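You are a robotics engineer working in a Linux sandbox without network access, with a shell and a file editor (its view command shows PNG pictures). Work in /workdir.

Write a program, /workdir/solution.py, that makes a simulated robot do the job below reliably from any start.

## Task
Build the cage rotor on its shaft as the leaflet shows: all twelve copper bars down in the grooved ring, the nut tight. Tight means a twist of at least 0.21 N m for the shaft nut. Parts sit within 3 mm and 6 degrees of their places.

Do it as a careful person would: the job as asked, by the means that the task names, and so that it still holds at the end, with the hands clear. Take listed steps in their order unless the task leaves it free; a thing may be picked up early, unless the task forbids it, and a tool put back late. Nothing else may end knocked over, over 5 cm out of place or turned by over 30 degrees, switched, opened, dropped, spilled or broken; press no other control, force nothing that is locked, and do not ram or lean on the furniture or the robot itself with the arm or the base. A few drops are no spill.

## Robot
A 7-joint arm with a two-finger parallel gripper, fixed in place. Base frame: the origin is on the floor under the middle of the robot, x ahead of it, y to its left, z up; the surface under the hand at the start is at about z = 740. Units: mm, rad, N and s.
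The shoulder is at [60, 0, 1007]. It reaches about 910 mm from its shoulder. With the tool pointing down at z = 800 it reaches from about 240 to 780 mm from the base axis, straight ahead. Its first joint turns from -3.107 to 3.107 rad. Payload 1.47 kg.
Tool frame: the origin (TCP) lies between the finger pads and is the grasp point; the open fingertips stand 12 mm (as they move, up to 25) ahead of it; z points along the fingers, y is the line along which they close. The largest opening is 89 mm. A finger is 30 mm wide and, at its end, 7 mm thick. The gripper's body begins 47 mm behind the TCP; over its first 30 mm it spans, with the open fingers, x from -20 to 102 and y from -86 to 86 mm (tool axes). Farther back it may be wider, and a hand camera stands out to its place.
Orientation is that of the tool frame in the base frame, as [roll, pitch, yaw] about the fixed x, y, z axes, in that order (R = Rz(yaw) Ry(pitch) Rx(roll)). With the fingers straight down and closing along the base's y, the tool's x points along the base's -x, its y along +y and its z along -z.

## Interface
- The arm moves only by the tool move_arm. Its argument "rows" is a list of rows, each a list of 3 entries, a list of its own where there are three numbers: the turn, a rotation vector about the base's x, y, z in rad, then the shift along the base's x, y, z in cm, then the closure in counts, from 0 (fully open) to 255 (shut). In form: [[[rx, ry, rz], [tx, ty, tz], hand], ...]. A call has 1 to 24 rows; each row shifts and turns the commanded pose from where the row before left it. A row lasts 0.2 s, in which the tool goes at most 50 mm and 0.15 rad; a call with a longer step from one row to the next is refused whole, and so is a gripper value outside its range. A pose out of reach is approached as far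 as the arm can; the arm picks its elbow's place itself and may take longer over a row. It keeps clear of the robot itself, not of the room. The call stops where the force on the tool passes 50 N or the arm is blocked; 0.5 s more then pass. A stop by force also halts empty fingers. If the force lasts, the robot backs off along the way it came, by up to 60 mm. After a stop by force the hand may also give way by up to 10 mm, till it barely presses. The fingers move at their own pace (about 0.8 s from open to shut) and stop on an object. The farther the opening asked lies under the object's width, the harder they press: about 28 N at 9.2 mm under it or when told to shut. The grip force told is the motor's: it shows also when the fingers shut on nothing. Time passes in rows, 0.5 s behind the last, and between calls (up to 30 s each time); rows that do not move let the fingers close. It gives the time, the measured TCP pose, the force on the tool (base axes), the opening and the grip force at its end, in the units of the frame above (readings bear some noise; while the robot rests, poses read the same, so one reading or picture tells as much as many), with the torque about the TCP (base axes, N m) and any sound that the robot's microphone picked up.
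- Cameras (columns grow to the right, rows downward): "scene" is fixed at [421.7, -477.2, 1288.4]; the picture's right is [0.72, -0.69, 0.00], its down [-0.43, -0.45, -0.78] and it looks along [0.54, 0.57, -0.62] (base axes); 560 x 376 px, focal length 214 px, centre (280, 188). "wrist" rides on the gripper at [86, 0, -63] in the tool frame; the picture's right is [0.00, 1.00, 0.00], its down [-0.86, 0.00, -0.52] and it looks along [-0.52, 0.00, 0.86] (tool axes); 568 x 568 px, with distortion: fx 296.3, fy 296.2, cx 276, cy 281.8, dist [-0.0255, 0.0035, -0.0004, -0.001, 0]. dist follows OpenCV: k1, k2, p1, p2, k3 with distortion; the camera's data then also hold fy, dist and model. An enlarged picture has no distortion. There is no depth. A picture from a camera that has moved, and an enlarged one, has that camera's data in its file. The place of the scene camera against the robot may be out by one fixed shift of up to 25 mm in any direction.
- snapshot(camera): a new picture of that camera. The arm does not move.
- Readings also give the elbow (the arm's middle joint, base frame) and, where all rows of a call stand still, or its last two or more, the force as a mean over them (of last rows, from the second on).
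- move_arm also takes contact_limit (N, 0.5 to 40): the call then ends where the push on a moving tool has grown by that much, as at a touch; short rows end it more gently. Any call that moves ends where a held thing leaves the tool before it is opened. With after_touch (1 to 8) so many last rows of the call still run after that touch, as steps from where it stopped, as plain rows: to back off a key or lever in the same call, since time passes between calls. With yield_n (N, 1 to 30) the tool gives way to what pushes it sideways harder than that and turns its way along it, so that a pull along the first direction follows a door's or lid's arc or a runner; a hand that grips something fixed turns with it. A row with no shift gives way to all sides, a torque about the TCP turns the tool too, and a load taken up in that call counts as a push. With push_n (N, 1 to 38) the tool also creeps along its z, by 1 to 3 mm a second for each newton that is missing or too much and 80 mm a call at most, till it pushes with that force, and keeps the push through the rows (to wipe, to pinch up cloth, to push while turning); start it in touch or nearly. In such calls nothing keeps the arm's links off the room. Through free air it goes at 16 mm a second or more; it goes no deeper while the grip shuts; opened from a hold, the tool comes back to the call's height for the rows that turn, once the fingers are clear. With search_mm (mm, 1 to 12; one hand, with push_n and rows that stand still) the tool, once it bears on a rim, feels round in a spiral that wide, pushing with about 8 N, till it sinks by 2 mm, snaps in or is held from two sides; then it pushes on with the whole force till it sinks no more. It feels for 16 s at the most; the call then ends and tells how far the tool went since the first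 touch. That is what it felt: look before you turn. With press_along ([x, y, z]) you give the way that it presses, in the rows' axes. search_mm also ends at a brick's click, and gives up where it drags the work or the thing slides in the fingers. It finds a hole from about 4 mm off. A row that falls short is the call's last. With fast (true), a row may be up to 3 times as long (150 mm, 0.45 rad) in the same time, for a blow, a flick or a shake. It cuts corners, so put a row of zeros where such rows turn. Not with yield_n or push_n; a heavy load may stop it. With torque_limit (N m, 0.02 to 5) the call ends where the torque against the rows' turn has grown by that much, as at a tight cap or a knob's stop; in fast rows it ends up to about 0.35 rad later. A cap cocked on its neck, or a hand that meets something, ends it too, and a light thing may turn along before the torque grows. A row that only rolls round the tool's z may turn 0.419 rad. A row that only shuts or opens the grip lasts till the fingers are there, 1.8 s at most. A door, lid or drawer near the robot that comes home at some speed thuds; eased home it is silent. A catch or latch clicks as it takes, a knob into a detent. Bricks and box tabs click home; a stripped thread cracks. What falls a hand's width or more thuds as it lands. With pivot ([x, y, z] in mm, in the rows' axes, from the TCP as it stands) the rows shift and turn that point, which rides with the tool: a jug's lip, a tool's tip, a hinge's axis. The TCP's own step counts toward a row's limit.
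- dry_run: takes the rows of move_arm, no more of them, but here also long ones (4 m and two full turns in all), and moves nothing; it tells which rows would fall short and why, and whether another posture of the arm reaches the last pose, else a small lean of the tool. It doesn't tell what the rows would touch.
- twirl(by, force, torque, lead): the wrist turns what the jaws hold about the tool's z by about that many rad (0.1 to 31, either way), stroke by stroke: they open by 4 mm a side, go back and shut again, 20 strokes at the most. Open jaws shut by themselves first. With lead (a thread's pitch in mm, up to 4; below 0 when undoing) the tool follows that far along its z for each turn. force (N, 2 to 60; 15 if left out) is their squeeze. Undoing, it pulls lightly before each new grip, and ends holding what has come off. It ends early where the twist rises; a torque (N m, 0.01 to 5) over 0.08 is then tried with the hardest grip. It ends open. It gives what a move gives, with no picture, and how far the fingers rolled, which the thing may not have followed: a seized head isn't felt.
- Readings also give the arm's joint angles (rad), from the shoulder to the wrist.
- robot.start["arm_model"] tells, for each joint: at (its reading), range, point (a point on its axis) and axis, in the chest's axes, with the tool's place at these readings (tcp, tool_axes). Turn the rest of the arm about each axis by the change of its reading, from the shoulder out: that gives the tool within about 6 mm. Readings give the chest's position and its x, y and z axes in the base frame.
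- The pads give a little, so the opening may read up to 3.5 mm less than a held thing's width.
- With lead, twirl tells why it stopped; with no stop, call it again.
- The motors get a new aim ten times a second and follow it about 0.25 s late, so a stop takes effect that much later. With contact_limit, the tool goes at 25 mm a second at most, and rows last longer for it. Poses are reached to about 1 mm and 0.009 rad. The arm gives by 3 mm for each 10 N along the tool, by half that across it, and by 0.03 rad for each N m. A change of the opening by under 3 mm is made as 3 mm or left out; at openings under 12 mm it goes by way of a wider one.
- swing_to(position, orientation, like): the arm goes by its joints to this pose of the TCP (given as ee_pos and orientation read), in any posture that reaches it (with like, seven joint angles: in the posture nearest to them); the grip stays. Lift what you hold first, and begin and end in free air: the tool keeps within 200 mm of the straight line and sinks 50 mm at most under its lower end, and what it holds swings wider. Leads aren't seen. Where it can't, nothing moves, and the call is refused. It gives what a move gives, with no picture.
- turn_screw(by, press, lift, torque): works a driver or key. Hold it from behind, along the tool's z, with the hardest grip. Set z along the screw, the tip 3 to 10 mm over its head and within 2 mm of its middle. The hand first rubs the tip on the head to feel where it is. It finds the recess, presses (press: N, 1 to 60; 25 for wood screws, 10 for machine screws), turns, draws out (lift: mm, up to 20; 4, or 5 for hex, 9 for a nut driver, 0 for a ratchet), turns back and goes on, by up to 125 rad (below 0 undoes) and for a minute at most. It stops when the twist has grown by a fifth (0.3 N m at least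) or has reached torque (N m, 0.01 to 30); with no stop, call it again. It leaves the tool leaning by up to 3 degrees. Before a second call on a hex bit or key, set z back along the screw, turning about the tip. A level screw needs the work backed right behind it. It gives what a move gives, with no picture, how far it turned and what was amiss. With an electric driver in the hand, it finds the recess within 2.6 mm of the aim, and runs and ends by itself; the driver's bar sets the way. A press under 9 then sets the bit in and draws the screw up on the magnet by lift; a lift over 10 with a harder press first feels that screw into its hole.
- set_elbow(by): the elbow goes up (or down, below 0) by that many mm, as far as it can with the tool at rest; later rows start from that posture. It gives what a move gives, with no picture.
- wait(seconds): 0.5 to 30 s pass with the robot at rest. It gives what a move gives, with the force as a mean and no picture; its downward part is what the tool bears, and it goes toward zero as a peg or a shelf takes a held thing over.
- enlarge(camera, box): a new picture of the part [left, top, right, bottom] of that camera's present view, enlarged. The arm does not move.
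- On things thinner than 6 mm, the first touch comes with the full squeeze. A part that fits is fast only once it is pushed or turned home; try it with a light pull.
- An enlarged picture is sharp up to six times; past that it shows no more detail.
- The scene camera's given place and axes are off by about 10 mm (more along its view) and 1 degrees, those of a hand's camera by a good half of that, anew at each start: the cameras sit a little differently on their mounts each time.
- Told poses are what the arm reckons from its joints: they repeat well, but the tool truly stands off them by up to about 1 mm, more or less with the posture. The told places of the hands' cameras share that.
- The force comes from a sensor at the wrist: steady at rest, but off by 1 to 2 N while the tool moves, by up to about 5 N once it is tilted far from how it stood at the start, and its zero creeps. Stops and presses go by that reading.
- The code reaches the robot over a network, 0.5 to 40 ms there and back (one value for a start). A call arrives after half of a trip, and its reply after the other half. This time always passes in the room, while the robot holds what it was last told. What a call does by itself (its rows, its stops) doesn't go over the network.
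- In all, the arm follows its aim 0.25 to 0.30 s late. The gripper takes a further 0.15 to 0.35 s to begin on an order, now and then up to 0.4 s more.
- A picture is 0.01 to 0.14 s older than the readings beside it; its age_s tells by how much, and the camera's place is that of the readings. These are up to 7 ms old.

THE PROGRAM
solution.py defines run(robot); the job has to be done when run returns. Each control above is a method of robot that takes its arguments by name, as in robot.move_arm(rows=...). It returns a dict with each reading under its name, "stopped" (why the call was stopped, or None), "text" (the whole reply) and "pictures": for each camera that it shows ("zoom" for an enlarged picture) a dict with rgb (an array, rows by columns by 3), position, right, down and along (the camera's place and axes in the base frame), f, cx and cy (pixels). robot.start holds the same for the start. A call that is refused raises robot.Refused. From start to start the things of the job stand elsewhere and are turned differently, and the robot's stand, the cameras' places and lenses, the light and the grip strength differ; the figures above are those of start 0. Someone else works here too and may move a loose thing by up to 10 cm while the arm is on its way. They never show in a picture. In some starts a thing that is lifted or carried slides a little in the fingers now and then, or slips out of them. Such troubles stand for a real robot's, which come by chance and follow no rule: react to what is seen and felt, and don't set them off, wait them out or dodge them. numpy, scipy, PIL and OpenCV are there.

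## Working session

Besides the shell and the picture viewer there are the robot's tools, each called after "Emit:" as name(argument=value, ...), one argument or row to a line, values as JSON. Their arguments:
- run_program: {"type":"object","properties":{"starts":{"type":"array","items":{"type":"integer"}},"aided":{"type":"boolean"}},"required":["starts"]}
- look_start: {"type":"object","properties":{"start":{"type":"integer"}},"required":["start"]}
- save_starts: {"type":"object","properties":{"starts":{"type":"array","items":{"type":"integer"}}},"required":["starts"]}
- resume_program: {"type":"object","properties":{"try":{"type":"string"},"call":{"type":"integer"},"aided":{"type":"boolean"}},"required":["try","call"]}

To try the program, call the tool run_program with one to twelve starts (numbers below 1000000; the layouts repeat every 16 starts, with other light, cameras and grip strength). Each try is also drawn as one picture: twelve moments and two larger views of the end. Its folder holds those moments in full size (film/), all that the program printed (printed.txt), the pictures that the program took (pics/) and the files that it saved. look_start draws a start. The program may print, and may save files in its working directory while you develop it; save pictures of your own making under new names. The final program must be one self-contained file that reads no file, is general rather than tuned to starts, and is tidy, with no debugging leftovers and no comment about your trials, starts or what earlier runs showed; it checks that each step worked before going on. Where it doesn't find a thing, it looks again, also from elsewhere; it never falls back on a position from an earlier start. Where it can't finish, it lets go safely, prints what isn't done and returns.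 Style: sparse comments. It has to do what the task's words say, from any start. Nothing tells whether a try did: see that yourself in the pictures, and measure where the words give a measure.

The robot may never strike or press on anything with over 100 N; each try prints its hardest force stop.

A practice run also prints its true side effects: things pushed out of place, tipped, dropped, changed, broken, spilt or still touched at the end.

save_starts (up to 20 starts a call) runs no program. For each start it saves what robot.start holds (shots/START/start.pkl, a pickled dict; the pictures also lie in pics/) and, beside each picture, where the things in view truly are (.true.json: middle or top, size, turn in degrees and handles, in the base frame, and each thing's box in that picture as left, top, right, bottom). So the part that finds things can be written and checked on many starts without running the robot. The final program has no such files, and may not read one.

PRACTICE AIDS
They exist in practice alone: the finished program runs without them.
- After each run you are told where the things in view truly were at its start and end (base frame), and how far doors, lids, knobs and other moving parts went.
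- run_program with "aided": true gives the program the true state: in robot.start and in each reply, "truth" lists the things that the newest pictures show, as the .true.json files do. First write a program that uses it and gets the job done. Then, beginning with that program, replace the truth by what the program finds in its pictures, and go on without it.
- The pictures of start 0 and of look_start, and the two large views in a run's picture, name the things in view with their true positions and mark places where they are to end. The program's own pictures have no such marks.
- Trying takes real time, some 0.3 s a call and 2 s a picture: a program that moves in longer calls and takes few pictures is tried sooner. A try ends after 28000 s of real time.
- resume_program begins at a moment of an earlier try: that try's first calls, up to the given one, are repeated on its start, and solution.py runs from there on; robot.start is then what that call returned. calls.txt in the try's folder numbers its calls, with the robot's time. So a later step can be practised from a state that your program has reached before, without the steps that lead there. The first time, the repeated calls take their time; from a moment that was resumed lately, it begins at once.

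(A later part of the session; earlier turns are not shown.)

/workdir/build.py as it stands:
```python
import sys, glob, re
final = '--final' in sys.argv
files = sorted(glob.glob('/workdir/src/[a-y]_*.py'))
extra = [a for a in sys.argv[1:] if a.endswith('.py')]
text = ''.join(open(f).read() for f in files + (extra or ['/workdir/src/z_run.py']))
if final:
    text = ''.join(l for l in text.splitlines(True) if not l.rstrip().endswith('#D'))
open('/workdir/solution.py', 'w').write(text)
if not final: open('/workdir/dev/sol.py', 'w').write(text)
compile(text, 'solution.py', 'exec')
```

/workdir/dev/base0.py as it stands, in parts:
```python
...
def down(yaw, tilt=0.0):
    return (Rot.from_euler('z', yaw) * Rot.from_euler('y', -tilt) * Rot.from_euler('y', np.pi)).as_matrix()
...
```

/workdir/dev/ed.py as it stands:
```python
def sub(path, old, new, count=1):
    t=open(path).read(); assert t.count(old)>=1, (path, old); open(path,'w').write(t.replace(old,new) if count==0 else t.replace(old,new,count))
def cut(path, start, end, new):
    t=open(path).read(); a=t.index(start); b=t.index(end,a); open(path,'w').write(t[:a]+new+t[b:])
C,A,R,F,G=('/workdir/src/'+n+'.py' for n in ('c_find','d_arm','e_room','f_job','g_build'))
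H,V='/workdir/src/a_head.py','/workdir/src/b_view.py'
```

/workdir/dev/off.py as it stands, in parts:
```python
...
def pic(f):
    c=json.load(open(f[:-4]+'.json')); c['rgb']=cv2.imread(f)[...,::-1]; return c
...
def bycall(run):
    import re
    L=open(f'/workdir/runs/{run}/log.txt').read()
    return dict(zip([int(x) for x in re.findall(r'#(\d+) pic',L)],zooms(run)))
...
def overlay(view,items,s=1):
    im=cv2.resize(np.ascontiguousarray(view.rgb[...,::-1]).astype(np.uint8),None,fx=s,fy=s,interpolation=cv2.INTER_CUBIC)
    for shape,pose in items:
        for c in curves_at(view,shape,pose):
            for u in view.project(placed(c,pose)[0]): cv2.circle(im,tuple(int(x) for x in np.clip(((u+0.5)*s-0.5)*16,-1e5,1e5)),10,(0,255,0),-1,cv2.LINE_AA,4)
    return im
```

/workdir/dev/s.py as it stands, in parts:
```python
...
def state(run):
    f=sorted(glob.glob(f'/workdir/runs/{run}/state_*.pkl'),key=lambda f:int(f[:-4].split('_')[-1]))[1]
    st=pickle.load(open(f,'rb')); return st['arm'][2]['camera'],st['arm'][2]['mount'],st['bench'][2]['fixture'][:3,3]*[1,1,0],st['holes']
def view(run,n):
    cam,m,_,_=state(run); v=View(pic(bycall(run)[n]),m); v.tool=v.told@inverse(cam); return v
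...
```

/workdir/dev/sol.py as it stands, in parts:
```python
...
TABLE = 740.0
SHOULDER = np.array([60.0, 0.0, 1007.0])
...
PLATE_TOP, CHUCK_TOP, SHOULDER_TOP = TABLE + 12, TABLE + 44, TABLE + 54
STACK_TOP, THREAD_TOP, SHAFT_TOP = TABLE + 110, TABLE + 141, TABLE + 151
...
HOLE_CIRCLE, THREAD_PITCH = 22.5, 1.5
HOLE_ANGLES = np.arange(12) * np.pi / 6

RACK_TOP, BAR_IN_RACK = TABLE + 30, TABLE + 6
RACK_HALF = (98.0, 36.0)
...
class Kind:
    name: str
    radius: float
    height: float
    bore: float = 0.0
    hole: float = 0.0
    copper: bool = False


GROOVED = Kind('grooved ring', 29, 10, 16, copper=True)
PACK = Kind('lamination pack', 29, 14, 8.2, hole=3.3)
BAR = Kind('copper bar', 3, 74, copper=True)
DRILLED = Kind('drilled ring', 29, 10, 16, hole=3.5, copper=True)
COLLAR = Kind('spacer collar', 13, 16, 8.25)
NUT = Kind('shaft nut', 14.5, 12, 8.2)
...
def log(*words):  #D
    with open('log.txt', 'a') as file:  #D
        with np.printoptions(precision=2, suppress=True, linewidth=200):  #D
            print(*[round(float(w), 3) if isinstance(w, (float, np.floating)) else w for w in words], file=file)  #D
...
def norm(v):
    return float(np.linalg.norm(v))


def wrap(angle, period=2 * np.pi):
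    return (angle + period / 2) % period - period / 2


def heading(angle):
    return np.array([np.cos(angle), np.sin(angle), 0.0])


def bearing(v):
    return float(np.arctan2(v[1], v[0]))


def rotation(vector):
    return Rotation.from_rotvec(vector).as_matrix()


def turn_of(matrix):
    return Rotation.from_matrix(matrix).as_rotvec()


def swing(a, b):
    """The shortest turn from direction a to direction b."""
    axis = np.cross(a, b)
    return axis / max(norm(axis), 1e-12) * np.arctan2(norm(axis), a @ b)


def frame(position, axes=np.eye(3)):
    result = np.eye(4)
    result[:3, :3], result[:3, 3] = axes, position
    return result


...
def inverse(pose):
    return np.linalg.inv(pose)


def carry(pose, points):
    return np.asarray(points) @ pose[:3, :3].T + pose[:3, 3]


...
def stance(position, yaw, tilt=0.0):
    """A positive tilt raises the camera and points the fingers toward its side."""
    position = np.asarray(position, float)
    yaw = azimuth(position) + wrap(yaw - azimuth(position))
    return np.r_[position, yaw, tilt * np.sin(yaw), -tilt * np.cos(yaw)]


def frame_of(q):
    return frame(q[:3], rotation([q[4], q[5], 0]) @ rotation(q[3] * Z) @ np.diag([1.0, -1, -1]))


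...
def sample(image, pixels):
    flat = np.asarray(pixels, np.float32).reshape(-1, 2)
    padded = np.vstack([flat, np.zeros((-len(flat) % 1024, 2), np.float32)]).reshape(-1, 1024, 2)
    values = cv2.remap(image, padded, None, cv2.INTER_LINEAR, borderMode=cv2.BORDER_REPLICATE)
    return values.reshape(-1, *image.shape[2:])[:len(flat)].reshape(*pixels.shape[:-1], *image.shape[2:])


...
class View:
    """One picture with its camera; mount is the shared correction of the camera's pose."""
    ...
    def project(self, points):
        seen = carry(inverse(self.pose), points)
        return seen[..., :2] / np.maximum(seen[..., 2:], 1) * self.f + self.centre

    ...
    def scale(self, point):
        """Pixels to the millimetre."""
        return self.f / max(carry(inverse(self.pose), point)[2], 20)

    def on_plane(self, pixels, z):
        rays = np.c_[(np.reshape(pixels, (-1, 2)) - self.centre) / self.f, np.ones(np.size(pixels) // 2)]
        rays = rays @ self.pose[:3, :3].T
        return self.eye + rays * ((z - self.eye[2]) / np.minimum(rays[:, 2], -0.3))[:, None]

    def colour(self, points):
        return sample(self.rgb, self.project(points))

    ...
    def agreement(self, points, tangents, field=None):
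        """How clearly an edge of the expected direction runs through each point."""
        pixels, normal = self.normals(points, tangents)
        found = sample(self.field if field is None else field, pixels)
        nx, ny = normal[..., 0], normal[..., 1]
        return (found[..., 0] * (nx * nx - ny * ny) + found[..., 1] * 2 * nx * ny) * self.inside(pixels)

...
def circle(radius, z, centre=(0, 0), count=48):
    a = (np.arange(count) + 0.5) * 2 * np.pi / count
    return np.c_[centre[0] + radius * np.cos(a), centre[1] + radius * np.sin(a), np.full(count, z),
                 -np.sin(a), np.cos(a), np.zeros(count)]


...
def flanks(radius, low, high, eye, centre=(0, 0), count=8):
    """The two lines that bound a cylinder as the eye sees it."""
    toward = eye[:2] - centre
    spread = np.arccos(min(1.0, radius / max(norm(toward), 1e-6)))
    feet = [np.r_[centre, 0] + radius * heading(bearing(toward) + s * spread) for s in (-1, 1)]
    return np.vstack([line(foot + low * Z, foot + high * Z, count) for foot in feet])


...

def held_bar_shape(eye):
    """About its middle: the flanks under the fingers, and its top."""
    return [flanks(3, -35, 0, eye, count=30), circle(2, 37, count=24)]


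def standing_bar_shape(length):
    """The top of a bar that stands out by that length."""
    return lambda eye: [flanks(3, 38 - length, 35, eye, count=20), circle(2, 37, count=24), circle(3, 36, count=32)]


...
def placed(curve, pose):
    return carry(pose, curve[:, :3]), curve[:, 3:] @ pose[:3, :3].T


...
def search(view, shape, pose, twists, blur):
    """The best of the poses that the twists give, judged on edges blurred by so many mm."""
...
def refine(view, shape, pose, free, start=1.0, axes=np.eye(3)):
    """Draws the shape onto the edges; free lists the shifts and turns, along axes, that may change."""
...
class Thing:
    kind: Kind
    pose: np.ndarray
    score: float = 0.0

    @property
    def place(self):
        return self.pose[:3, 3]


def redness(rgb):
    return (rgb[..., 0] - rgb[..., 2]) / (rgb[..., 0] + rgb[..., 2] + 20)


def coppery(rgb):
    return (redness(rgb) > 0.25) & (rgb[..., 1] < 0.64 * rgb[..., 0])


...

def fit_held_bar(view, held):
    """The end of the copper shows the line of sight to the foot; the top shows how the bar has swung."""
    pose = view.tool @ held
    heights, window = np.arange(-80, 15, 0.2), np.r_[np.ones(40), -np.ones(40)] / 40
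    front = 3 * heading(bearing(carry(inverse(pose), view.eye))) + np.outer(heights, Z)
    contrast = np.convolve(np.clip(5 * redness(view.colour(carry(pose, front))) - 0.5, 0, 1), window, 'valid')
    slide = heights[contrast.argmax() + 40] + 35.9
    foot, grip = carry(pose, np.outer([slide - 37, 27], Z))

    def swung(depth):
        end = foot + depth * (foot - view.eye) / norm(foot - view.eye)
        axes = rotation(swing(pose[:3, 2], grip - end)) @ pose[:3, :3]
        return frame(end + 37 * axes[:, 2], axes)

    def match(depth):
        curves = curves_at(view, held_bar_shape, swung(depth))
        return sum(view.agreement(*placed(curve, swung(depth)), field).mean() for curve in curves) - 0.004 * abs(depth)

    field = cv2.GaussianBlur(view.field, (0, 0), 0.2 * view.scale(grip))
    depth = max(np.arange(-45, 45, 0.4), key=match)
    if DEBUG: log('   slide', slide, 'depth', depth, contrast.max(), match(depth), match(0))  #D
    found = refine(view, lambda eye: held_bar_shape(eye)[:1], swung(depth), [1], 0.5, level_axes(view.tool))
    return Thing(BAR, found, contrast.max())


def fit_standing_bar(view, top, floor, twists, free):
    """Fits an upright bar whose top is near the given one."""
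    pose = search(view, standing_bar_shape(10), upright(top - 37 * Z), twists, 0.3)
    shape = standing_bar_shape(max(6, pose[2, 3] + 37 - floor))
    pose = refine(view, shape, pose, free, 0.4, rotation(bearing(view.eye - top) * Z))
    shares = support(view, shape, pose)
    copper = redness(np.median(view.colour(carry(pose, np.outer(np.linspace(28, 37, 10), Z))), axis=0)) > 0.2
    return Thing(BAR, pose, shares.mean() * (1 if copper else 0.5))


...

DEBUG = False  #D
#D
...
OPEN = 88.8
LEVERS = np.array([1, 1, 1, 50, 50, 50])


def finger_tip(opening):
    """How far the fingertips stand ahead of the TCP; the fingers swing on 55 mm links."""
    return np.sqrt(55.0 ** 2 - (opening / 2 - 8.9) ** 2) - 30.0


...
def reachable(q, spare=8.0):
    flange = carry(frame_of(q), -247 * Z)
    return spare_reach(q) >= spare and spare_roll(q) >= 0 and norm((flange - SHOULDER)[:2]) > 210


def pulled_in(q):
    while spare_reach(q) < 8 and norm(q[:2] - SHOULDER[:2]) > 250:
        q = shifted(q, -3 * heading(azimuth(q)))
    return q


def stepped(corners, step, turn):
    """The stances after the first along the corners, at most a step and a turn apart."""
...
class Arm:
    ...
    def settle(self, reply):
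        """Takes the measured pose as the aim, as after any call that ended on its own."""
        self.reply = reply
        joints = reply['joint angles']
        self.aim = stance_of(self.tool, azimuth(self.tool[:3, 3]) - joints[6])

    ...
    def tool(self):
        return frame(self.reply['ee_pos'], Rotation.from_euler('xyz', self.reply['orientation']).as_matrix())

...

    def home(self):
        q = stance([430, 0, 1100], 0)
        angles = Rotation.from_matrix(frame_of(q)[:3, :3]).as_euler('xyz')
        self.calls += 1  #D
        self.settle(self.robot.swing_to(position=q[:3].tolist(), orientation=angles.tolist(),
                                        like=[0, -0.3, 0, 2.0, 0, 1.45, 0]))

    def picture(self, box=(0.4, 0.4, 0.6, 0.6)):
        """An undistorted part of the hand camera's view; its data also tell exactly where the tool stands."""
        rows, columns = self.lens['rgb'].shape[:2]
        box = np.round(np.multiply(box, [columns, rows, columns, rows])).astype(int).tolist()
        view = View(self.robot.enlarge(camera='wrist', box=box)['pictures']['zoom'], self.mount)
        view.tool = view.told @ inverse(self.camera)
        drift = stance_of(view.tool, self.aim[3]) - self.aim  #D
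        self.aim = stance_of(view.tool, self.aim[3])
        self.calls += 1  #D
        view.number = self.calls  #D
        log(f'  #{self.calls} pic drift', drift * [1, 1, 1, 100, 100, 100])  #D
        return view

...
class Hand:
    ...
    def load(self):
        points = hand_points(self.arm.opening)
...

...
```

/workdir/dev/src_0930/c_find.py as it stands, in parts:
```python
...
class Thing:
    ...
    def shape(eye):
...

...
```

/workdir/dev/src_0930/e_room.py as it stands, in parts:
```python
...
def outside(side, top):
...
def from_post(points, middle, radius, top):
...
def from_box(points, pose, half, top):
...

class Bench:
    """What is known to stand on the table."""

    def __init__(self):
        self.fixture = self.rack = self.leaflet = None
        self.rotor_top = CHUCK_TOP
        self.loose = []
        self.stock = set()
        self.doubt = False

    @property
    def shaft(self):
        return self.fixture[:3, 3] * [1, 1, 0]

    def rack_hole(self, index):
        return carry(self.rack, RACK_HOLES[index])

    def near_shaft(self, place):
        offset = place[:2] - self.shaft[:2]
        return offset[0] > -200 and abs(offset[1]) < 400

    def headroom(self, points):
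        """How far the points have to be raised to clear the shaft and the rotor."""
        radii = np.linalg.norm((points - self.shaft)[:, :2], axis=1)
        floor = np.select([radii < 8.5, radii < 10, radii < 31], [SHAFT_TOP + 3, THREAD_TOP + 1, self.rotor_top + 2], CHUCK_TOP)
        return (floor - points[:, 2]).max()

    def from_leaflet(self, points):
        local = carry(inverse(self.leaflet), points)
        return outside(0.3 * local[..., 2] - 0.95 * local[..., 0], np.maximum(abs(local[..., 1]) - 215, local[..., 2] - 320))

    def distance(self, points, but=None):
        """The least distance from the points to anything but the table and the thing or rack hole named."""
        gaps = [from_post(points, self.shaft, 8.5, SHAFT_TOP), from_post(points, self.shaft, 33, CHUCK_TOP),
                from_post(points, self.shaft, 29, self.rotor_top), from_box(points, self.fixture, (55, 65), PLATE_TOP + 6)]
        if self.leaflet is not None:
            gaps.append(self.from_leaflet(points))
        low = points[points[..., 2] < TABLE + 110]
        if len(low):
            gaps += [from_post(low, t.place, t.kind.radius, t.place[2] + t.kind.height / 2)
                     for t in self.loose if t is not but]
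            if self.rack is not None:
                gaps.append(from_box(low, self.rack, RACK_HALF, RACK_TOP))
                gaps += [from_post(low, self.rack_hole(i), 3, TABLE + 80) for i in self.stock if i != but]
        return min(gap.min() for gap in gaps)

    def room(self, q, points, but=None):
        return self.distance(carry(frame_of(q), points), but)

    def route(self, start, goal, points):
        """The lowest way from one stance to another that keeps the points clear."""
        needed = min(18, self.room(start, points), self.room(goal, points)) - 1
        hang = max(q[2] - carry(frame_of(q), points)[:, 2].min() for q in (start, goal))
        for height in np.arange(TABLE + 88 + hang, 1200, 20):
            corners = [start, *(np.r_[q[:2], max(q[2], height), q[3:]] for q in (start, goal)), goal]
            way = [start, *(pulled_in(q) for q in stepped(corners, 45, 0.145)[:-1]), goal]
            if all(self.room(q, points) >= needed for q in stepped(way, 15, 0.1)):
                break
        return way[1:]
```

View /workdir/v/a.png

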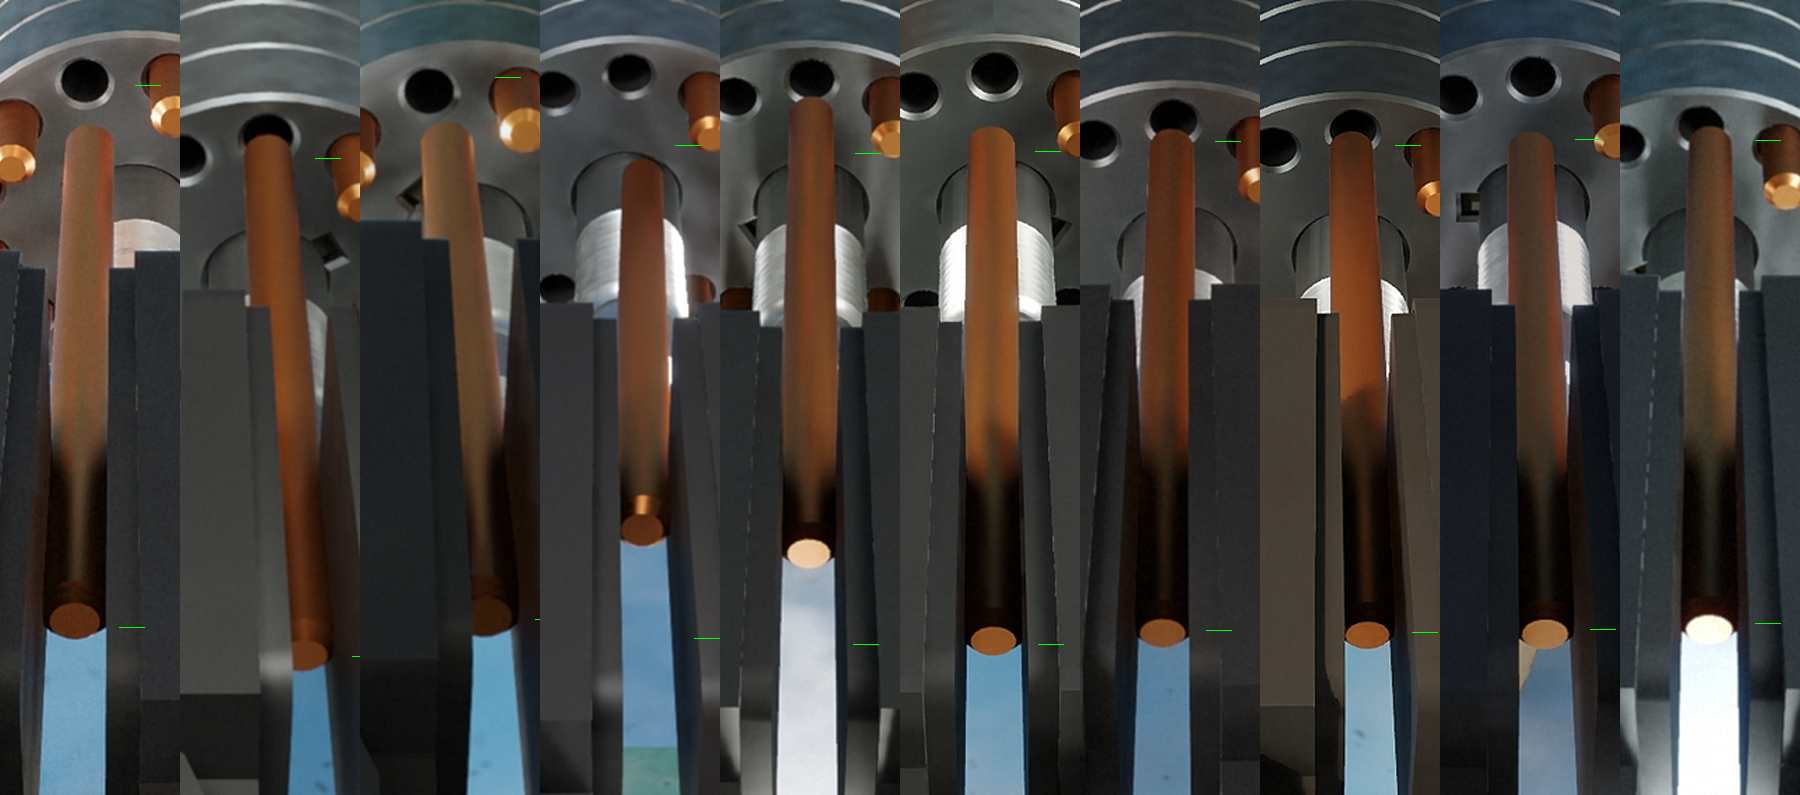

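```bash
cd /workdir && cp -r src dev/src_1100 && cd dev && python3 - <<'E'
from ed import *
cut(C,'def fit_held_bar(view, held):','def fit_standing_bar','''def foot_in_sight(view, pose):
    """The point on the held bar's line that the camera sees where its foot is, and how clear that end is."""
    eye, aside = carry(inverse(pose), view.eye), pose[:3, :3].T @ view.tool[:3, 1]
    front = 3 * heading(bearing(3 * heading(bearing(eye)) - 0.3 * (eye @ aside) * aside))
    heights, window = np.arange(-80, 15, 0.2), np.r_[np.ones(40), -np.ones(40)] / 40
    copper = np.clip(5 * redness(view.colour(carry(pose, front + np.outer(heights, Z)))) - 0.5, 0, 1)
    contrast = np.convolve(copper, window, 'valid')
    return carry(pose, (heights[contrast.argmax() + 40] - 1.1) * Z), contrast.max()


def swung_to(foot, pose, tool):
    """The held bar with its foot at that place, as it still passes between the pads."""
    grip = carry(pose, carry(inverse(pose) @ tool, 14 * Z)[2] * Z)
    axes = rotation(swing(pose[:3, 2], grip - foot)) @ pose[:3, :3]
    return frame(foot + 37 * axes[:, 2], axes)


def fit_held_bar(view, held):
    """The end of the copper gives the line of sight to the foot; the top shows how far along it the foot is."""
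    expected, axes = view.tool @ held, np.c_[view.tool[:3, 0], view.tool[:3, 1], view.tool[:3, 2]]
    expected = refine(view, held_bar_shape, expected, [1], 0.8, axes)
    foot, contrast = foot_in_sight(view, expected)
    ray = (foot - view.eye) / norm(foot - view.eye)
    field = cv2.GaussianBlur(view.field, (0, 0), 0.3 * view.scale(carry(expected, 37 * Z)))
    aside = -0.12 * carry(inverse(view.tool), view.eye)[1] * axes[:, 1]

    def match(depth):
        pose = swung_to(foot + depth * ray, expected, view.tool)
        points, tangents = placed(circle(2, 37, count=24), pose)
        across = abs(tangents @ axes[:, 1])
        rim = view.agreement(points, tangents, field) @ across / across.sum()
        back = -heading(bearing(carry(inverse(pose), view.eye)))
        shank, beyond = (np.clip(redness(view.colour(carry(pose, points) + aside)), -0.1, 0.2).mean() for points in
                         (np.outer(np.linspace(26, 37, 12), Z), 37 * Z + np.outer(np.linspace(3, 12, 12), back)))
        return rim + 3 * (shank - beyond) - 0.003 * abs(depth)

    depth = max(np.arange(-45, 45, 0.3), key=match)
    if DEBUG: log('   depth', depth, contrast, match(depth), match(0))  #D
    found = swung_to(foot + depth * ray, expected, view.tool)
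    return Thing(BAR, refine(view, held_bar_shape, found, [1], 0.5, axes), contrast)


''')
cut(C,'def held_bar_shape','def standing_bar_shape','''def held_bar_shape(eye):
    """About its middle: the flanks under the fingers."""
    return [flanks(3, -35, 0, eye, count=30)]


''')
sub(C,"expected, axes = view.tool @ held, np.c_[view.tool[:3, 0], view.tool[:3, 1], view.tool[:3, 2]]\n    expected = refine(view, held_bar_shape, expected, [1], 0.8, axes)","axes = view.tool[:3, :3]\n    expected = refine(view, held_bar_shape, view.tool @ held, [1], 0.8, axes)")
E
cd .. && python3 build.py && cd dev && cat > t5.py <<'E'
from s import *
held=frame([-7,0,finger_tip(6)-19+37],np.diag([1.,-1,-1]))
for st in (3,4,6,7,8,10,12,13,14,15):
    run=f'011_start{st}'; cam,m,_,_=state(run); bc=bycall(run)
    L=open(f'/workdir/runs/{run}/log.txt').read().split('\n')
    ns=[int(re.search(r'#(\d+)',L[i-1]).group(1)) for i,l in enumerate(L) if l.startswith('in hand copper')]
    A=[]
    for n in ns[:16 if st==15 else 99]:
        v=View(pic(bc[n]),m); v.tool=v.told@inverse(cam)
        s=fit_held_bar(v,held); f=lambda p:np.r_[(carry(inverse(v.tool)@p,-37*Z)-carry(held,-37*Z)),np.degrees(turn_of((inverse(v.tool)@p)[:3,:3]@held[:3,:3].T))[1]]
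        a=f(s.pose)
        if norm(a[:3])>3: print(run,n,a,round(s.score,2))
        else: A.append(a)
    print(run,len(A),np.mean(A,0),np.std(A,0))
E
time python3 t5.py
```

```text
011_start3 300 [ 0.97 -0.02  9.38  0.74] 0.98
011_start3 302 [ 0.97 -0.01  9.58  0.74] 0.99
011_start3 20 [ 0.88 -0.01 -0.3   0.78] [0.37 0.06 0.48 0.32]
011_start4 24 [ 0.83 -0.05 -0.1   0.72] [0.49 0.04 0.74 0.42]
011_start6 24 [0.01 0.08 0.05 0.01] [0.27 0.06 0.41 0.24]
011_start7 303 [ 6.51 -0.33 -8.65  6.51] 0.98
011_start7 305 [ 7.53 -0.36 -9.94  7.7 ] 0.99
011_start7 22 [ 0.79 -0.12 -0.06  0.69] [0.25 0.05 0.46 0.21]
011_start8 256 [ 6.34  0.01 -8.77  6.36] 0.98
011_start8 286 [-7.79 -0.29 -0.64 -6.83] 0.98
011_start8 288 [-7.23 -0.28 -0.55 -6.33] 0.99
011_start8 21 [ 0.6  -0.04  0.01  0.52] [0.35 0.08 0.51 0.3 ]
011_start10 214 [ 3.56 -0.48 15.11  2.52] 0.99
011_start10 216 [ 3.84 -0.51 14.97  2.72] 0.98
011_start10 334 [-7.95 -0.34 -1.27 -7.03] 0.97
011_start10 336 [-7.4  -0.41 -0.98 -6.53] 0.98
011_start10 20 [ 0.95 -0.43  0.1   0.82] [0.58 0.07 0.53 0.5 ]
011_start12 25 [ 0.31 -0.06  0.34  0.27] [0.48 0.1  0.56 0.41]
011_start13 24 [ 0.21 -0.14  0.16  0.18] [0.52 0.06 0.49 0.45]
011_start14 24 [ 0.56 -0.42  0.18  0.49] [0.49 0.07 0.47 0.43]
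011_start15 270 [-11.46   1.51  10.63  -8.54] 0.99
011_start15 272 [-17.61   0.76   8.85 -13.29] 0.97
011_start15 275 [-18.39   0.48  -0.16 -15.68] 0.98
011_start15 278 [-20.99   1.48  -0.65 -17.89] 0.97
011_start15 12 [ 1.06 -0.22 -0.19  0.93] [0.4  0.03 0.2  0.36]
real	1m49.008s
user	1m20.069s
sys	0m0.460s
```

```bash
cd /workdir/dev && cat > t4.py <<'E'
from s import *
sol.DEBUG=True
ims=[]
held=frame([-7,0,finger_tip(6)-19+37],np.diag([1.,-1,-1]))
for run,n in (('011_start7',303),('011_start7',305),('011_start8',256),('011_start10',214),('011_start10',334),('011_start15',270),('011_start15',272),('011_start15',275),('011_start15',278)):
    v=view(run,n); s=fit_held_bar(v,held); im=overlay(v,[(lambda e:[flanks(3,-35,0,e,count=8),circle(2,37,count=12)],s.pose)],1.4)
    c=int(v.project(s.place)[0]*1.4); ims.append(im[:,max(0,c-100):max(0,c-100)+200])
cv2.imwrite('../v/a.png',np.hstack(ims))
E
python3 t4.py
```

```text
   depth -11.4 0.982 1.092 -0.117
   depth -13.2 0.989 1.072 -0.086
   depth -11.4 0.981 0.806 0.171
   depth -7.5 0.986 1.239 0.229
   depth 14.1 0.974 1.022 0.011
   depth 19.8 0.989 0.886 -0.101
   depth 29.1 0.97 1.031 -0.009
   depth 29.1 0.982 1.208 0.115
   depth 32.7 0.972 1.204 0.075
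```

View /workdir/v/a.png

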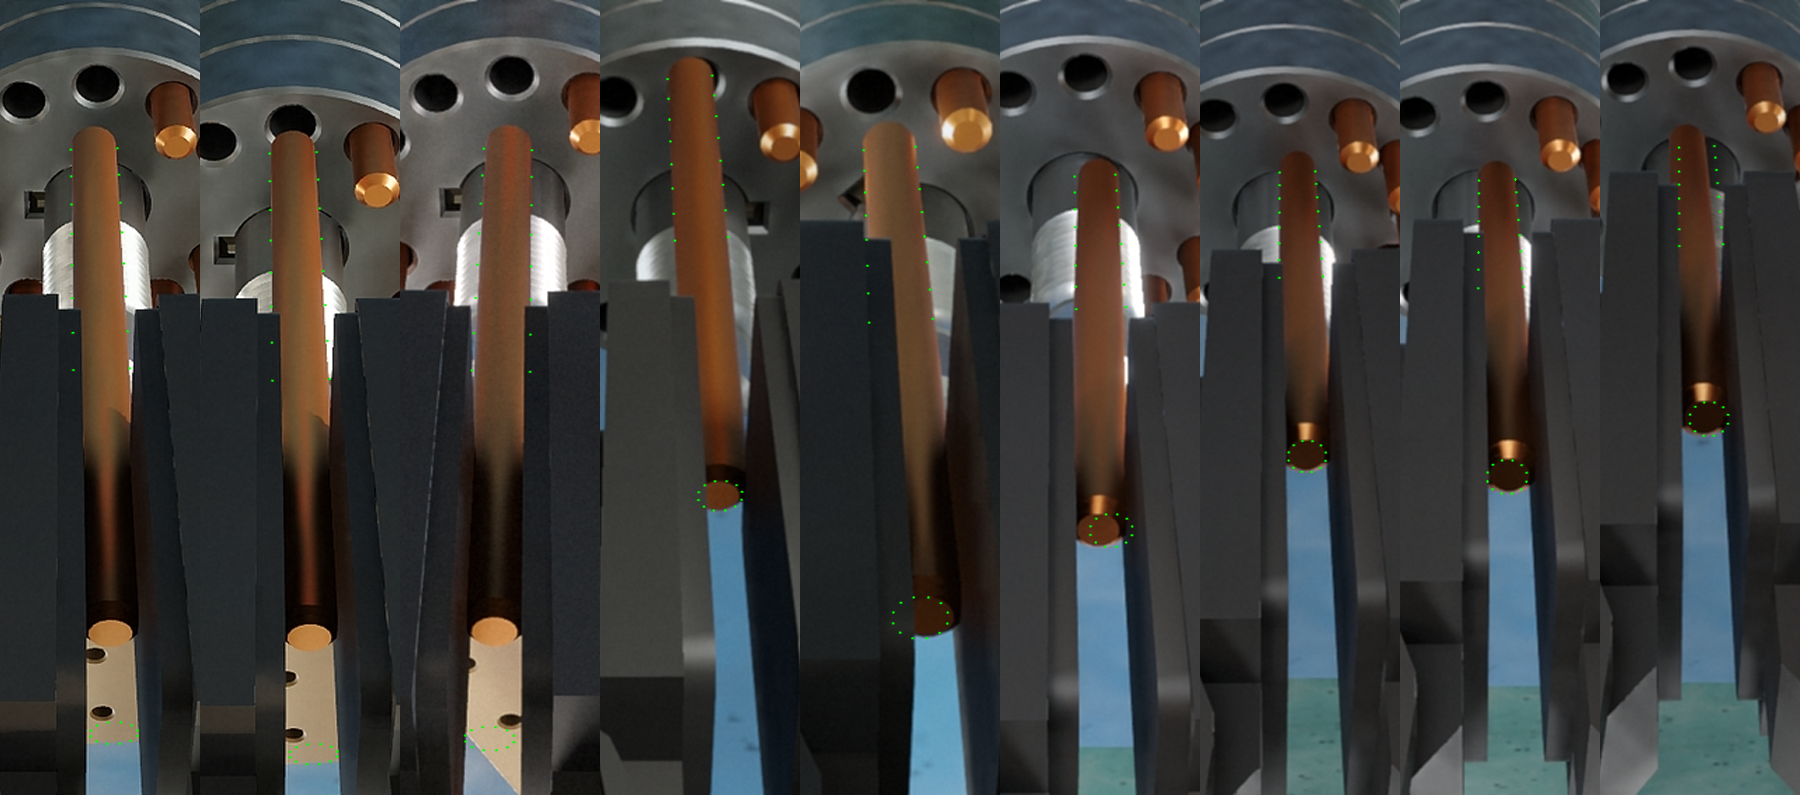

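```bash
cd /workdir/dev && python3 - <<'E'
from ed import *
cut(C,'def fit_held_bar(view, held):','def fit_standing_bar','''def fit_held_bar(view, held):
    """The end of the copper gives the line of sight to the foot; the top shows how far along it the foot is."""
    expected, axes = view.tool @ held, view.tool[:3, :3]
    foot, contrast = foot_in_sight(view, expected)
    ray = (foot - view.eye) / norm(foot - view.eye)
    field = cv2.GaussianBlur(view.field, (0, 0), 0.3 * view.scale(carry(expected, 37 * Z)))
    aside = -0.12 * carry(inverse(view.tool), view.eye)[1] * axes[:, 1]

    def copper(points):
        red, green, _ = view.colour(points + aside).T
        return np.clip((red - green) / (red + green + 10), 0.06, 0.2).mean()

    def match(depth):
        pose = swung_to(foot + depth * ray, expected, view.tool)
        points, tangents = placed(circle(2, 37, count=24), pose)
        across = abs(tangents @ axes[:, 1])
        back = -heading(bearing(carry(inverse(pose), view.eye)))
        shank, beyond = np.outer(np.linspace(26, 37, 12), Z), 37 * Z + np.outer(np.linspace(3, 12, 12), back)
        risen = max(0, (pose - expected)[:3, 3] @ expected[:3, 2])
        return (view.agreement(points, tangents, field) @ across / across.sum() - 0.003 * abs(depth) - 0.03 * risen
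                + 5 * (copper(carry(pose, shank)) - copper(carry(pose, beyond))))

    depth = max(np.arange(-45, 45, 0.3), key=match)
    if DEBUG: log('   depth', depth, contrast, match(depth), match(0))  #D
    pose = swung_to(foot + depth * ray, expected, view.tool)
    pose = refine(view, lambda eye: [flanks(3, -35, -15, eye, count=30)], pose, [1], 0.4, axes)
    off_centre = carry(inverse(view.tool), pose[:3, 3])[1]
    return Thing(BAR, frame((np.clip(off_centre, -0.6, 0.6) - off_centre) * axes[:, 1]) @ pose, contrast)


''')
cut(C,'def held_bar_shape','def standing_bar_shape','')
E
cd .. && python3 build.py && cd dev && python3 t5.py
```

```text
011_start3 300 [0.97 0.   9.38 0.74] 0.98
011_start3 302 [0.97 0.01 9.58 0.74] 0.99
011_start3 20 [ 0.85 -0.01 -0.27  0.75] [0.39 0.09 0.48 0.34]
011_start4 24 [ 0.83 -0.02 -0.1   0.72] [0.49 0.05 0.74 0.42]
011_start6 24 [-0.    0.08  0.04 -0.  ] [0.26 0.07 0.41 0.23]
011_start7 24 [ 0.75 -0.11 -0.07  0.66] [0.24 0.05 0.44 0.21]
011_start8 286 [-7.79 -0.26 -0.65 -6.83] 0.98
011_start8 288 [-7.23 -0.26 -0.55 -6.33] 0.99
011_start8 22 [ 0.63 -0.02 -0.01  0.55] [0.35 0.08 0.51 0.3 ]
011_start10 214 [ 3.42 -0.41 15.17  2.42] 0.98
011_start10 216 [ 3.7  -0.45 15.04  2.62] 0.99
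011_start10 334 [-14.79   0.42  -2.91 -13.26] 0.47
011_start10 336 [-16.65   0.73  -3.73 -15.04] 0.77
011_start10 20 [ 0.63 -0.37  0.11  0.55] [0.62 0.07 0.52 0.54]
011_start12 25 [ 0.29 -0.04  0.33  0.25] [0.5  0.11 0.55 0.43]
011_start13 24 [ 0.19 -0.13  0.16  0.16] [0.51 0.07 0.5  0.44]
011_start14 24 [ 0.43 -0.41  0.12  0.37] [0.5  0.08 0.49 0.44]
011_start15 270 [-11.47   0.86  10.43  -8.57] 0.99
011_start15 272 [-17.     0.74   8.99 -12.82] 0.98
011_start15 275 [-18.39   0.45  -0.16 -15.68] 0.98
011_start15 278 [-20.99   0.14  -0.65 -17.89] 0.97
011_start15 12 [ 0.98 -0.2  -0.2   0.86] [0.43 0.04 0.25 0.38]
```

```bash
cd /workdir/dev && python3 - <<'E'
from ed import *
cut(C,'def foot_in_sight','def swung_to','''def foot_in_sight(view, pose):
    """The point on the held bar's line that the camera sees where its foot is, and how clear that end is."""
    heights, window = np.arange(-80, 15, 0.2), np.r_[np.ones(40), -np.ones(40)] / 40
    front = bearing(carry(inverse(pose), view.eye))
    lines = [3 * heading(front + aside) + np.outer(heights, Z) for aside in (-0.5, 0, 0.5)]
    copper = np.clip(5 * redness(view.colour(carry(pose, lines))).max(0) - 0.5, 0, 1)
    contrast = np.convolve(copper, window, 'valid')
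    return carry(pose, (heights[contrast.argmax() + 40] - 1.1) * Z), contrast.max()


''')
E
cd .. && python3 build.py && cd dev && python3 t5.py; python3 - <<'E'
from s import *
v=view('011_start3',346); cam,m,shaft,_=state('011_start3')
st=pickle.load(open('/workdir/runs/011_start3/state_337.pkl','rb')); fx=st['bench'][2]['fixture']; print(fx)
plan,valid,o=v.plan(758); c=(fx[:2,3]-o).astype(int)
im=plan[c[1]-80:c[1]+80,c[0]-80:c[0]+80][...,::-1]; im=cv2.resize(im,None,fx=5,fy=5,interpolation=cv2.INTER_CUBIC).clip(0,255).astype(np.uint8)
for sx in(-1,1):
  for sy in(-1,1):
    p=(carry(fx,[sx*43,sy*53,0])[:2]-o-c+80.5)*5; cv2.circle(im,(int(p[0]),int(p[1])),40,(0,0,255),1)
cv2.imwrite('../v/a.png',im)
E
```

```text
011_start3 300 [0.97 0.   9.38 0.74] 0.98
011_start3 302 [1.13 0.01 9.53 0.86] 0.99
011_start3 20 [ 0.93 -0.01 -0.29  0.82] [0.42 0.09 0.46 0.36]
011_start4 24 [ 0.9  -0.02 -0.11  0.78] [0.51 0.05 0.71 0.44]
011_start6 24 [0.1  0.09 0.05 0.08] [0.3  0.07 0.4  0.26]
011_start7 24 [ 0.88 -0.11 -0.09  0.76] [0.24 0.06 0.43 0.2 ]
011_start8 286 [-7.6  -0.26 -0.68 -6.67] 0.99
011_start8 288 [-7.23 -0.26 -0.55 -6.33] 0.99
011_start8 22 [ 0.71 -0.02 -0.03  0.62] [0.35 0.09 0.49 0.31]
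011_start10 214 [ 3.42 -0.41 15.17  2.42] 0.98
011_start10 216 [ 3.84 -0.46 14.97  2.72] 0.99
011_start10 334 [-7.58 -0.24 -0.94 -6.67] 0.98
011_start10 336 [-7.04 -0.26 -0.87 -6.2 ] 0.99
011_start10 20 [ 1.09 -0.41  0.14  0.95] [0.53 0.08 0.53 0.46]
011_start12 25 [ 0.36 -0.04  0.35  0.31] [0.49 0.11 0.57 0.42]
011_start13 24 [ 0.28 -0.13  0.17  0.25] [0.54 0.07 0.49 0.47]
011_start14 24 [ 0.8  -0.42  0.13  0.7 ] [0.47 0.08 0.48 0.41]
011_start15 270 [-11.29   0.85  10.39  -8.44] 0.99
011_start15 272 [-16.8    0.73   8.96 -12.68] 0.98
011_start15 275 [-17.75   0.42  -0.   -15.12] 0.98
011_start15 278 [-19.65   0.04  -0.07 -16.67] 0.99
011_start15 12 [ 1.16 -0.21 -0.2   1.02] [0.44 0.04 0.25 0.39]
[[ -1.    -0.     0.   574.7 ]
 [  0.    -1.     0.   -79.82]
 [  0.     0.     1.   740.  ]
 [  0.     0.     0.     1.  ]]
```

View /workdir/v/a.png

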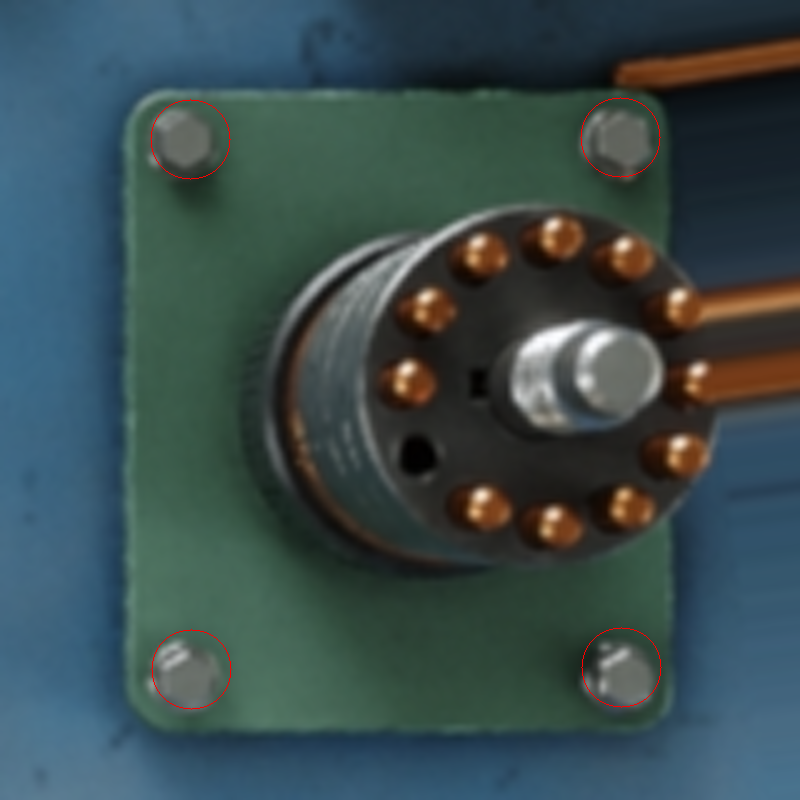

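```bash
cd /workdir/dev && python3 - <<'E'
from ed import *
sub(C,"(heights[contrast.argmax() + 40] - 1.1)","(heights[contrast.argmax() + 40] - 0.3)")
# ---- head
sub(H,"    copper: bool = False\n","    copper: bool = False\n    gap: float = 2.0  # from its underside up to the fingertips\n")
sub(H,"BAR = Kind('copper bar', 3, 74, copper=True)\n","BAR = Kind('copper bar', 3, 74, copper=True)\nLYING_BAR = Kind('section of a lying bar', 3, 6, gap=0.6)\n")
sub(H,"COLLAR = Kind('spacer collar', 13, 16, 8.25)","COLLAR = Kind('spacer collar', 13, 16, 8.25, gap=4)")
sub(H,"RACK_TOP, BAR_IN_RACK","BOLTS = np.array([[x, y, 0] for x in (-43, 43) for y in (-53, 53)])\n\nRACK_TOP, BAR_IN_RACK")
sub(H,"HOLE_ANGLES = np.arange(12) * np.pi / 6\n\nBOLTS","HOLE_ANGLES = np.arange(12) * np.pi / 6\nBOLTS")
sub(H,"def wrap(angle","def unit(v):\n    return v / np.maximum(np.linalg.norm(v, axis=-1, keepdims=True), 1e-9)\n\n\ndef wrap(angle")
# ---- find
sub(C,"    score: float = 0.0\n","    score: float = 0.0\n    fallen: bool = False\n")
sub(C,"    ray = (foot - view.eye) / norm(foot - view.eye)\n","    ray = unit(foot - view.eye)\n")
sub(C,"DEBUG = False  #D",'''# ---------------------------------------------------------------- fallen parts

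def has_colour(rgb, kind):
    if kind.copper:
        return coppery(rgb)
    table = np.quantile(redness(rgb), 0.25)
    return (redness(rgb) > 0.5 * min(table, -0.2)) & (redness(rgb) < 0.13) & (rgb[..., 1] < 1.08 * rgb[..., ::2].max(-1) + 2)


def strange_patches(view, kind, known):
    """A map of the patches that have the kind's colour and size and that nothing known explains, and their middles."""
    coloured = has_colour(cv2.GaussianBlur(view.rgb, (0, 0), 1.0), kind)
    rows, columns = np.nonzero(coloured[::3, ::3])
    strange = np.zeros_like(coloured[::3, ::3], np.uint8)
    strange[rows, columns] = ~known(view.eye, view.on_plane(3 * np.c_[columns, rows], TABLE))
    side, whole = 2 * kind.radius * kind.height, np.pi * kind.radius ** 2
    _, labels, stats, middles = cv2.connectedComponentsWithStats(cv2.dilate(strange, np.ones((3, 3))))
    places = view.on_plane(3 * middles, TABLE + 8)
    areas = 9 * np.bincount(labels[strange > 0], minlength=len(places)) / np.array([view.scale(p) for p in places]) ** 2
    pieces = (areas < 4 * (side + whole)) & (areas > 0)
    kept = np.kron(pieces[labels] & (strange > 0), np.ones((3, 3)))[1:, 1:]
    kept = np.pad(kept, ((0, 1), (0, 1)))[:coloured.shape[0], :coloured.shape[1]]
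    fitting = pieces & (areas > 0.25 * side)
    return (coloured * (0.3 + 0.7 * kept)).astype(np.float32), list(zip(places[fitting], areas[fitting]))


def fallen_shape(kind):
    """The outline of a part as seen from its +x and +z sides, and points within it."""
    half, step = kind.height / 2 - 0.8, (kind.radius + kind.height) / 12
    around, along = max(4, int(2 * np.pi * kind.radius / step)), max(2, int(kind.height / step))
    far = circle(kind.radius, -half, count=around)
    outline = [circle(kind.radius, half, count=around), far[far[:, 0] > 0], flanks(kind.radius, -half, half, 1e4 * X, count=along)]
    if kind is BAR:
        return np.vstack(outline), np.outer(np.linspace(-36, 36, 24), Z)
    outline.append(circle(kind.bore, half, count=int(around * kind.bore / kind.radius)))
    return np.vstack(outline), circle(kind.radius - 3, 0, count=24)[:, :3]


def fit_fallen(views, maps, kind, near):
    """Fits a part in any attitude to several views, by a random search that narrows down."""
    random, (outline, within) = np.random.default_rng(0), fallen_shape(kind)

    def judge(view, colours, field, places, axes):
        toward = view.eye - places
        z = axes * np.sign((axes * toward).sum(1, keepdims=True))
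        y = unit(np.cross(z, toward))
        turns = np.stack([np.cross(y, z), y, z], axis=1)
        edges = view.agreement(places[:, None] + outline[:, :3] @ turns, outline[:, 3:] @ turns, field)
        return edges.mean(1), sample(colours, view.project(places[:, None] + within @ turns)).mean(1)

    places = np.r_[near[:2], TABLE] + random.uniform([-100, -100, 0], [100, 100, 100], (8000, 3))
    axes = unit(random.normal(size=places.shape))
    for blur in np.geomspace(9, 0.35, 22):
        depth = kind.radius * np.hypot(axes[:, 0], axes[:, 1]) + kind.height / 2 * abs(axes[:, 2])
        places[:, 2] = np.maximum(places[:, 2], TABLE + depth - 1)
        marks = np.array([judge(view, *(cv2.GaussianBlur(m, (0, 0), blur * view.scale(near)) for m in (colours, view.field)),
                                places, axes) for view, colours in zip(views, maps)])
        order = np.argsort(-(marks[:, 0] * 2 + marks[:, 1]).mean(0))
        best = frame(places[order[0]], rotation(swing(Z, axes[order[0]] * np.sign(axes[order[0], 2]))))
        edges, colour = np.sort(marks[..., order[0]], axis=0)[1:].mean(0)
        parents = np.tile(order[:150], 16)
        noise = blur * random.lognormal(size=(len(parents), 1)) * random.normal(size=(2, len(parents), 3))
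        noise[:, :150] = 0
        places, axes = places[parents] + 0.7 * noise[0], unit(axes[parents] + noise[1] / max(kind.radius, kind.height / 2))
    log('fallen', kind.name, best[:3, 3], best[:3, 2], 'edges', edges, 'colour', colour)  #D
    return Thing(kind, best, min(edges, colour), fallen=True)


DEBUG = False  #D''')
# ---- arm
sub(A,"norm((flange - SHOULDER)[:2]) > 210","norm((flange - SHOULDER)[:2]) > 210 + 70 * norm(q[4:]) ** 2")
cut(A,"    def home(self):","    def picture",'''    @property
    def wound_up(self):
        """Whether the upper arm or the forearm has drifted far round its own axis."""
        joints = self.reply['joint angles']
        return abs(joints[2]) > 0.8 or abs(joints[4]) > 1.2

    def home(self):
        angles = Rotation.from_matrix(frame_of(HOME)[:3, :3]).as_euler('xyz')
        self.calls += 1  #D
        self.settle(self.robot.swing_to(position=HOME[:3].tolist(), orientation=angles.tolist(), like=HOME_JOINTS))
        log(f'  #{self.calls} home', self.reply['joint angles'])  #D

''')
sub(A,"LEVERS = np.array([1, 1, 1, 50, 50, 50])\n","LEVERS = np.array([1, 1, 1, 50, 50, 50])\nHOME, HOME_JOINTS = stance([430, 0, 1100], 0), [0, -0.3, 0, 2.0, 0, 1.45, 0]\n")
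# ---- room
sub(R,"class Bench:",'''def from_thing(points, thing):
    local = carry(inverse(thing.pose), points)
    return outside(np.hypot(local[..., 0], local[..., 1]) - thing.kind.radius, abs(local[..., 2]) - thing.kind.height / 2)


class Bench:''')
cut(R,"    def distance(self, points","    def room(self",'''    def from_rotor(self, points):
        posts = (8.5, SHAFT_TOP), (33, CHUCK_TOP), (29, self.rotor_top)
        return np.min([from_post(points, self.shaft, radius, top) for radius, top in posts], axis=0)

    def from_parts(self, points, but=None):
        gaps = [from_post(points, bolt, 8, PLATE_TOP + 6) for bolt in carry(self.fixture, BOLTS)]
        gaps += [from_thing(points, thing) for thing in self.loose if thing is not but]
        gaps += [from_post(points, self.rack_hole(i), 3, TABLE + 80) for i in self.stock if i != but]
        return np.min(gaps, axis=0)

    def distance(self, points, but=None):
        """The least distance from the points to anything but the table and the thing or rack hole named."""
        gaps = [self.from_rotor(points)]
        if self.leaflet is not None:
            gaps.append(self.from_leaflet(points))
        low = points[points[..., 2] < TABLE + 130]
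        if len(low):
            gaps += [self.from_parts(low, but), from_box(low, self.fixture, (55, 65), PLATE_TOP)]
            if self.rack is not None:
                gaps.append(from_box(low, self.rack, RACK_HALF, RACK_TOP))
        return min(gap.min() for gap in gaps)

    def explains(self, eye, spots):
        """For spots on the table, whether the line of sight to them meets a known thing."""
        heights = np.r_[np.arange(2, 82, 4), np.arange(85, 152, 6)]
        rays = spots[:, None] + (eye - spots)[:, None] * (heights / (eye[2] - TABLE))[:, None]
        gaps = np.minimum(self.from_rotor(rays).min(1) - 1, self.from_parts(rays[:, :20]).min(1))
        return (gaps if self.leaflet is None else np.minimum(gaps, self.from_leaflet(spots))) < 3

''')
cut(R,"        needed = min(18, self.room","        return way[1:]",'''        ends = [min(18, self.room(q, points)) - 1 for q in (start, goal)]
        hang = max(q[2] - carry(frame_of(q), points)[:, 2].min() for q in (start, goal))
        options = []
        for height in np.arange(TABLE + 88 + hang, 1200, 20):
            over = [np.r_[q[:2], max(q[2], height), q[3:]] for q in (start, goal)]
            way = [start, *(pulled_in(q) for q in stepped([start, *over, goal], 45, 0.145)[:-1]), goal]
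            spare = []
            for q in stepped(way, 15, 0.1):
                away = [norm((q - end)[:2]) for end in (start, goal)]
                spare.append(self.room(q, points) - min(28, *np.add(ends, 0.5 * np.array(away))))
            options.append((min(spare, default=0), -height, way[1:]))
            if options[-1][0] >= 0:
                break
        return max(options, key=lambda option: option[0] + 0.01 * option[1], default=(0, 0, [goal]))[2]
''')
sub(R,"[goal]))[2]\n        return way[1:]","[goal]))[2]")
E
tail -28 ../src/e_room.py
```

```text
    def explains(self, eye, spots):
        """For spots on the table, whether the line of sight to them meets a known thing."""
        heights = np.r_[np.arange(2, 82, 4), np.arange(85, 152, 6)]
        rays = spots[:, None] + (eye - spots)[:, None] * (heights / (eye[2] - TABLE))[:, None]
        gaps = np.minimum(self.from_rotor(rays).min(1) - 1, self.from_parts(rays[:, :20]).min(1))
        return (gaps if self.leaflet is None else np.minimum(gaps, self.from_leaflet(spots))) < 3

    def room(self, q, points, but=None):
        return self.distance(carry(frame_of(q), points), but)

    def route(self, start, goal, points):
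        """The lowest way from one stance to another that keeps the points clear."""
        ends = [min(18, self.room(q, points)) - 1 for q in (start, goal)]
        hang = max(q[2] - carry(frame_of(q), points)[:, 2].min() for q in (start, goal))
        options = []
        for height in np.arange(TABLE + 88 + hang, 1200, 20):
            over = [np.r_[q[:2], max(q[2], height), q[3:]] for q in (start, goal)]
            way = [start, *(pulled_in(q) for q in stepped([start, *over, goal], 45, 0.145)[:-1]), goal]
            spare = []
            for q in stepped(way, 15, 0.1):
                away = [norm((q - end)[:2]) for end in (start, goal)]
                spare.append(self.room(q, points) - min(28, *np.add(ends, 0.5 * np.array(away))))
            options.append((min(spare, default=0), -height, way[1:]))
            if options[-1][0] >= 0:
                break
        return max(options, key=lambda option: option[0] + 0.01 * option[1], default=(0, 0, [goal]))[2]
```

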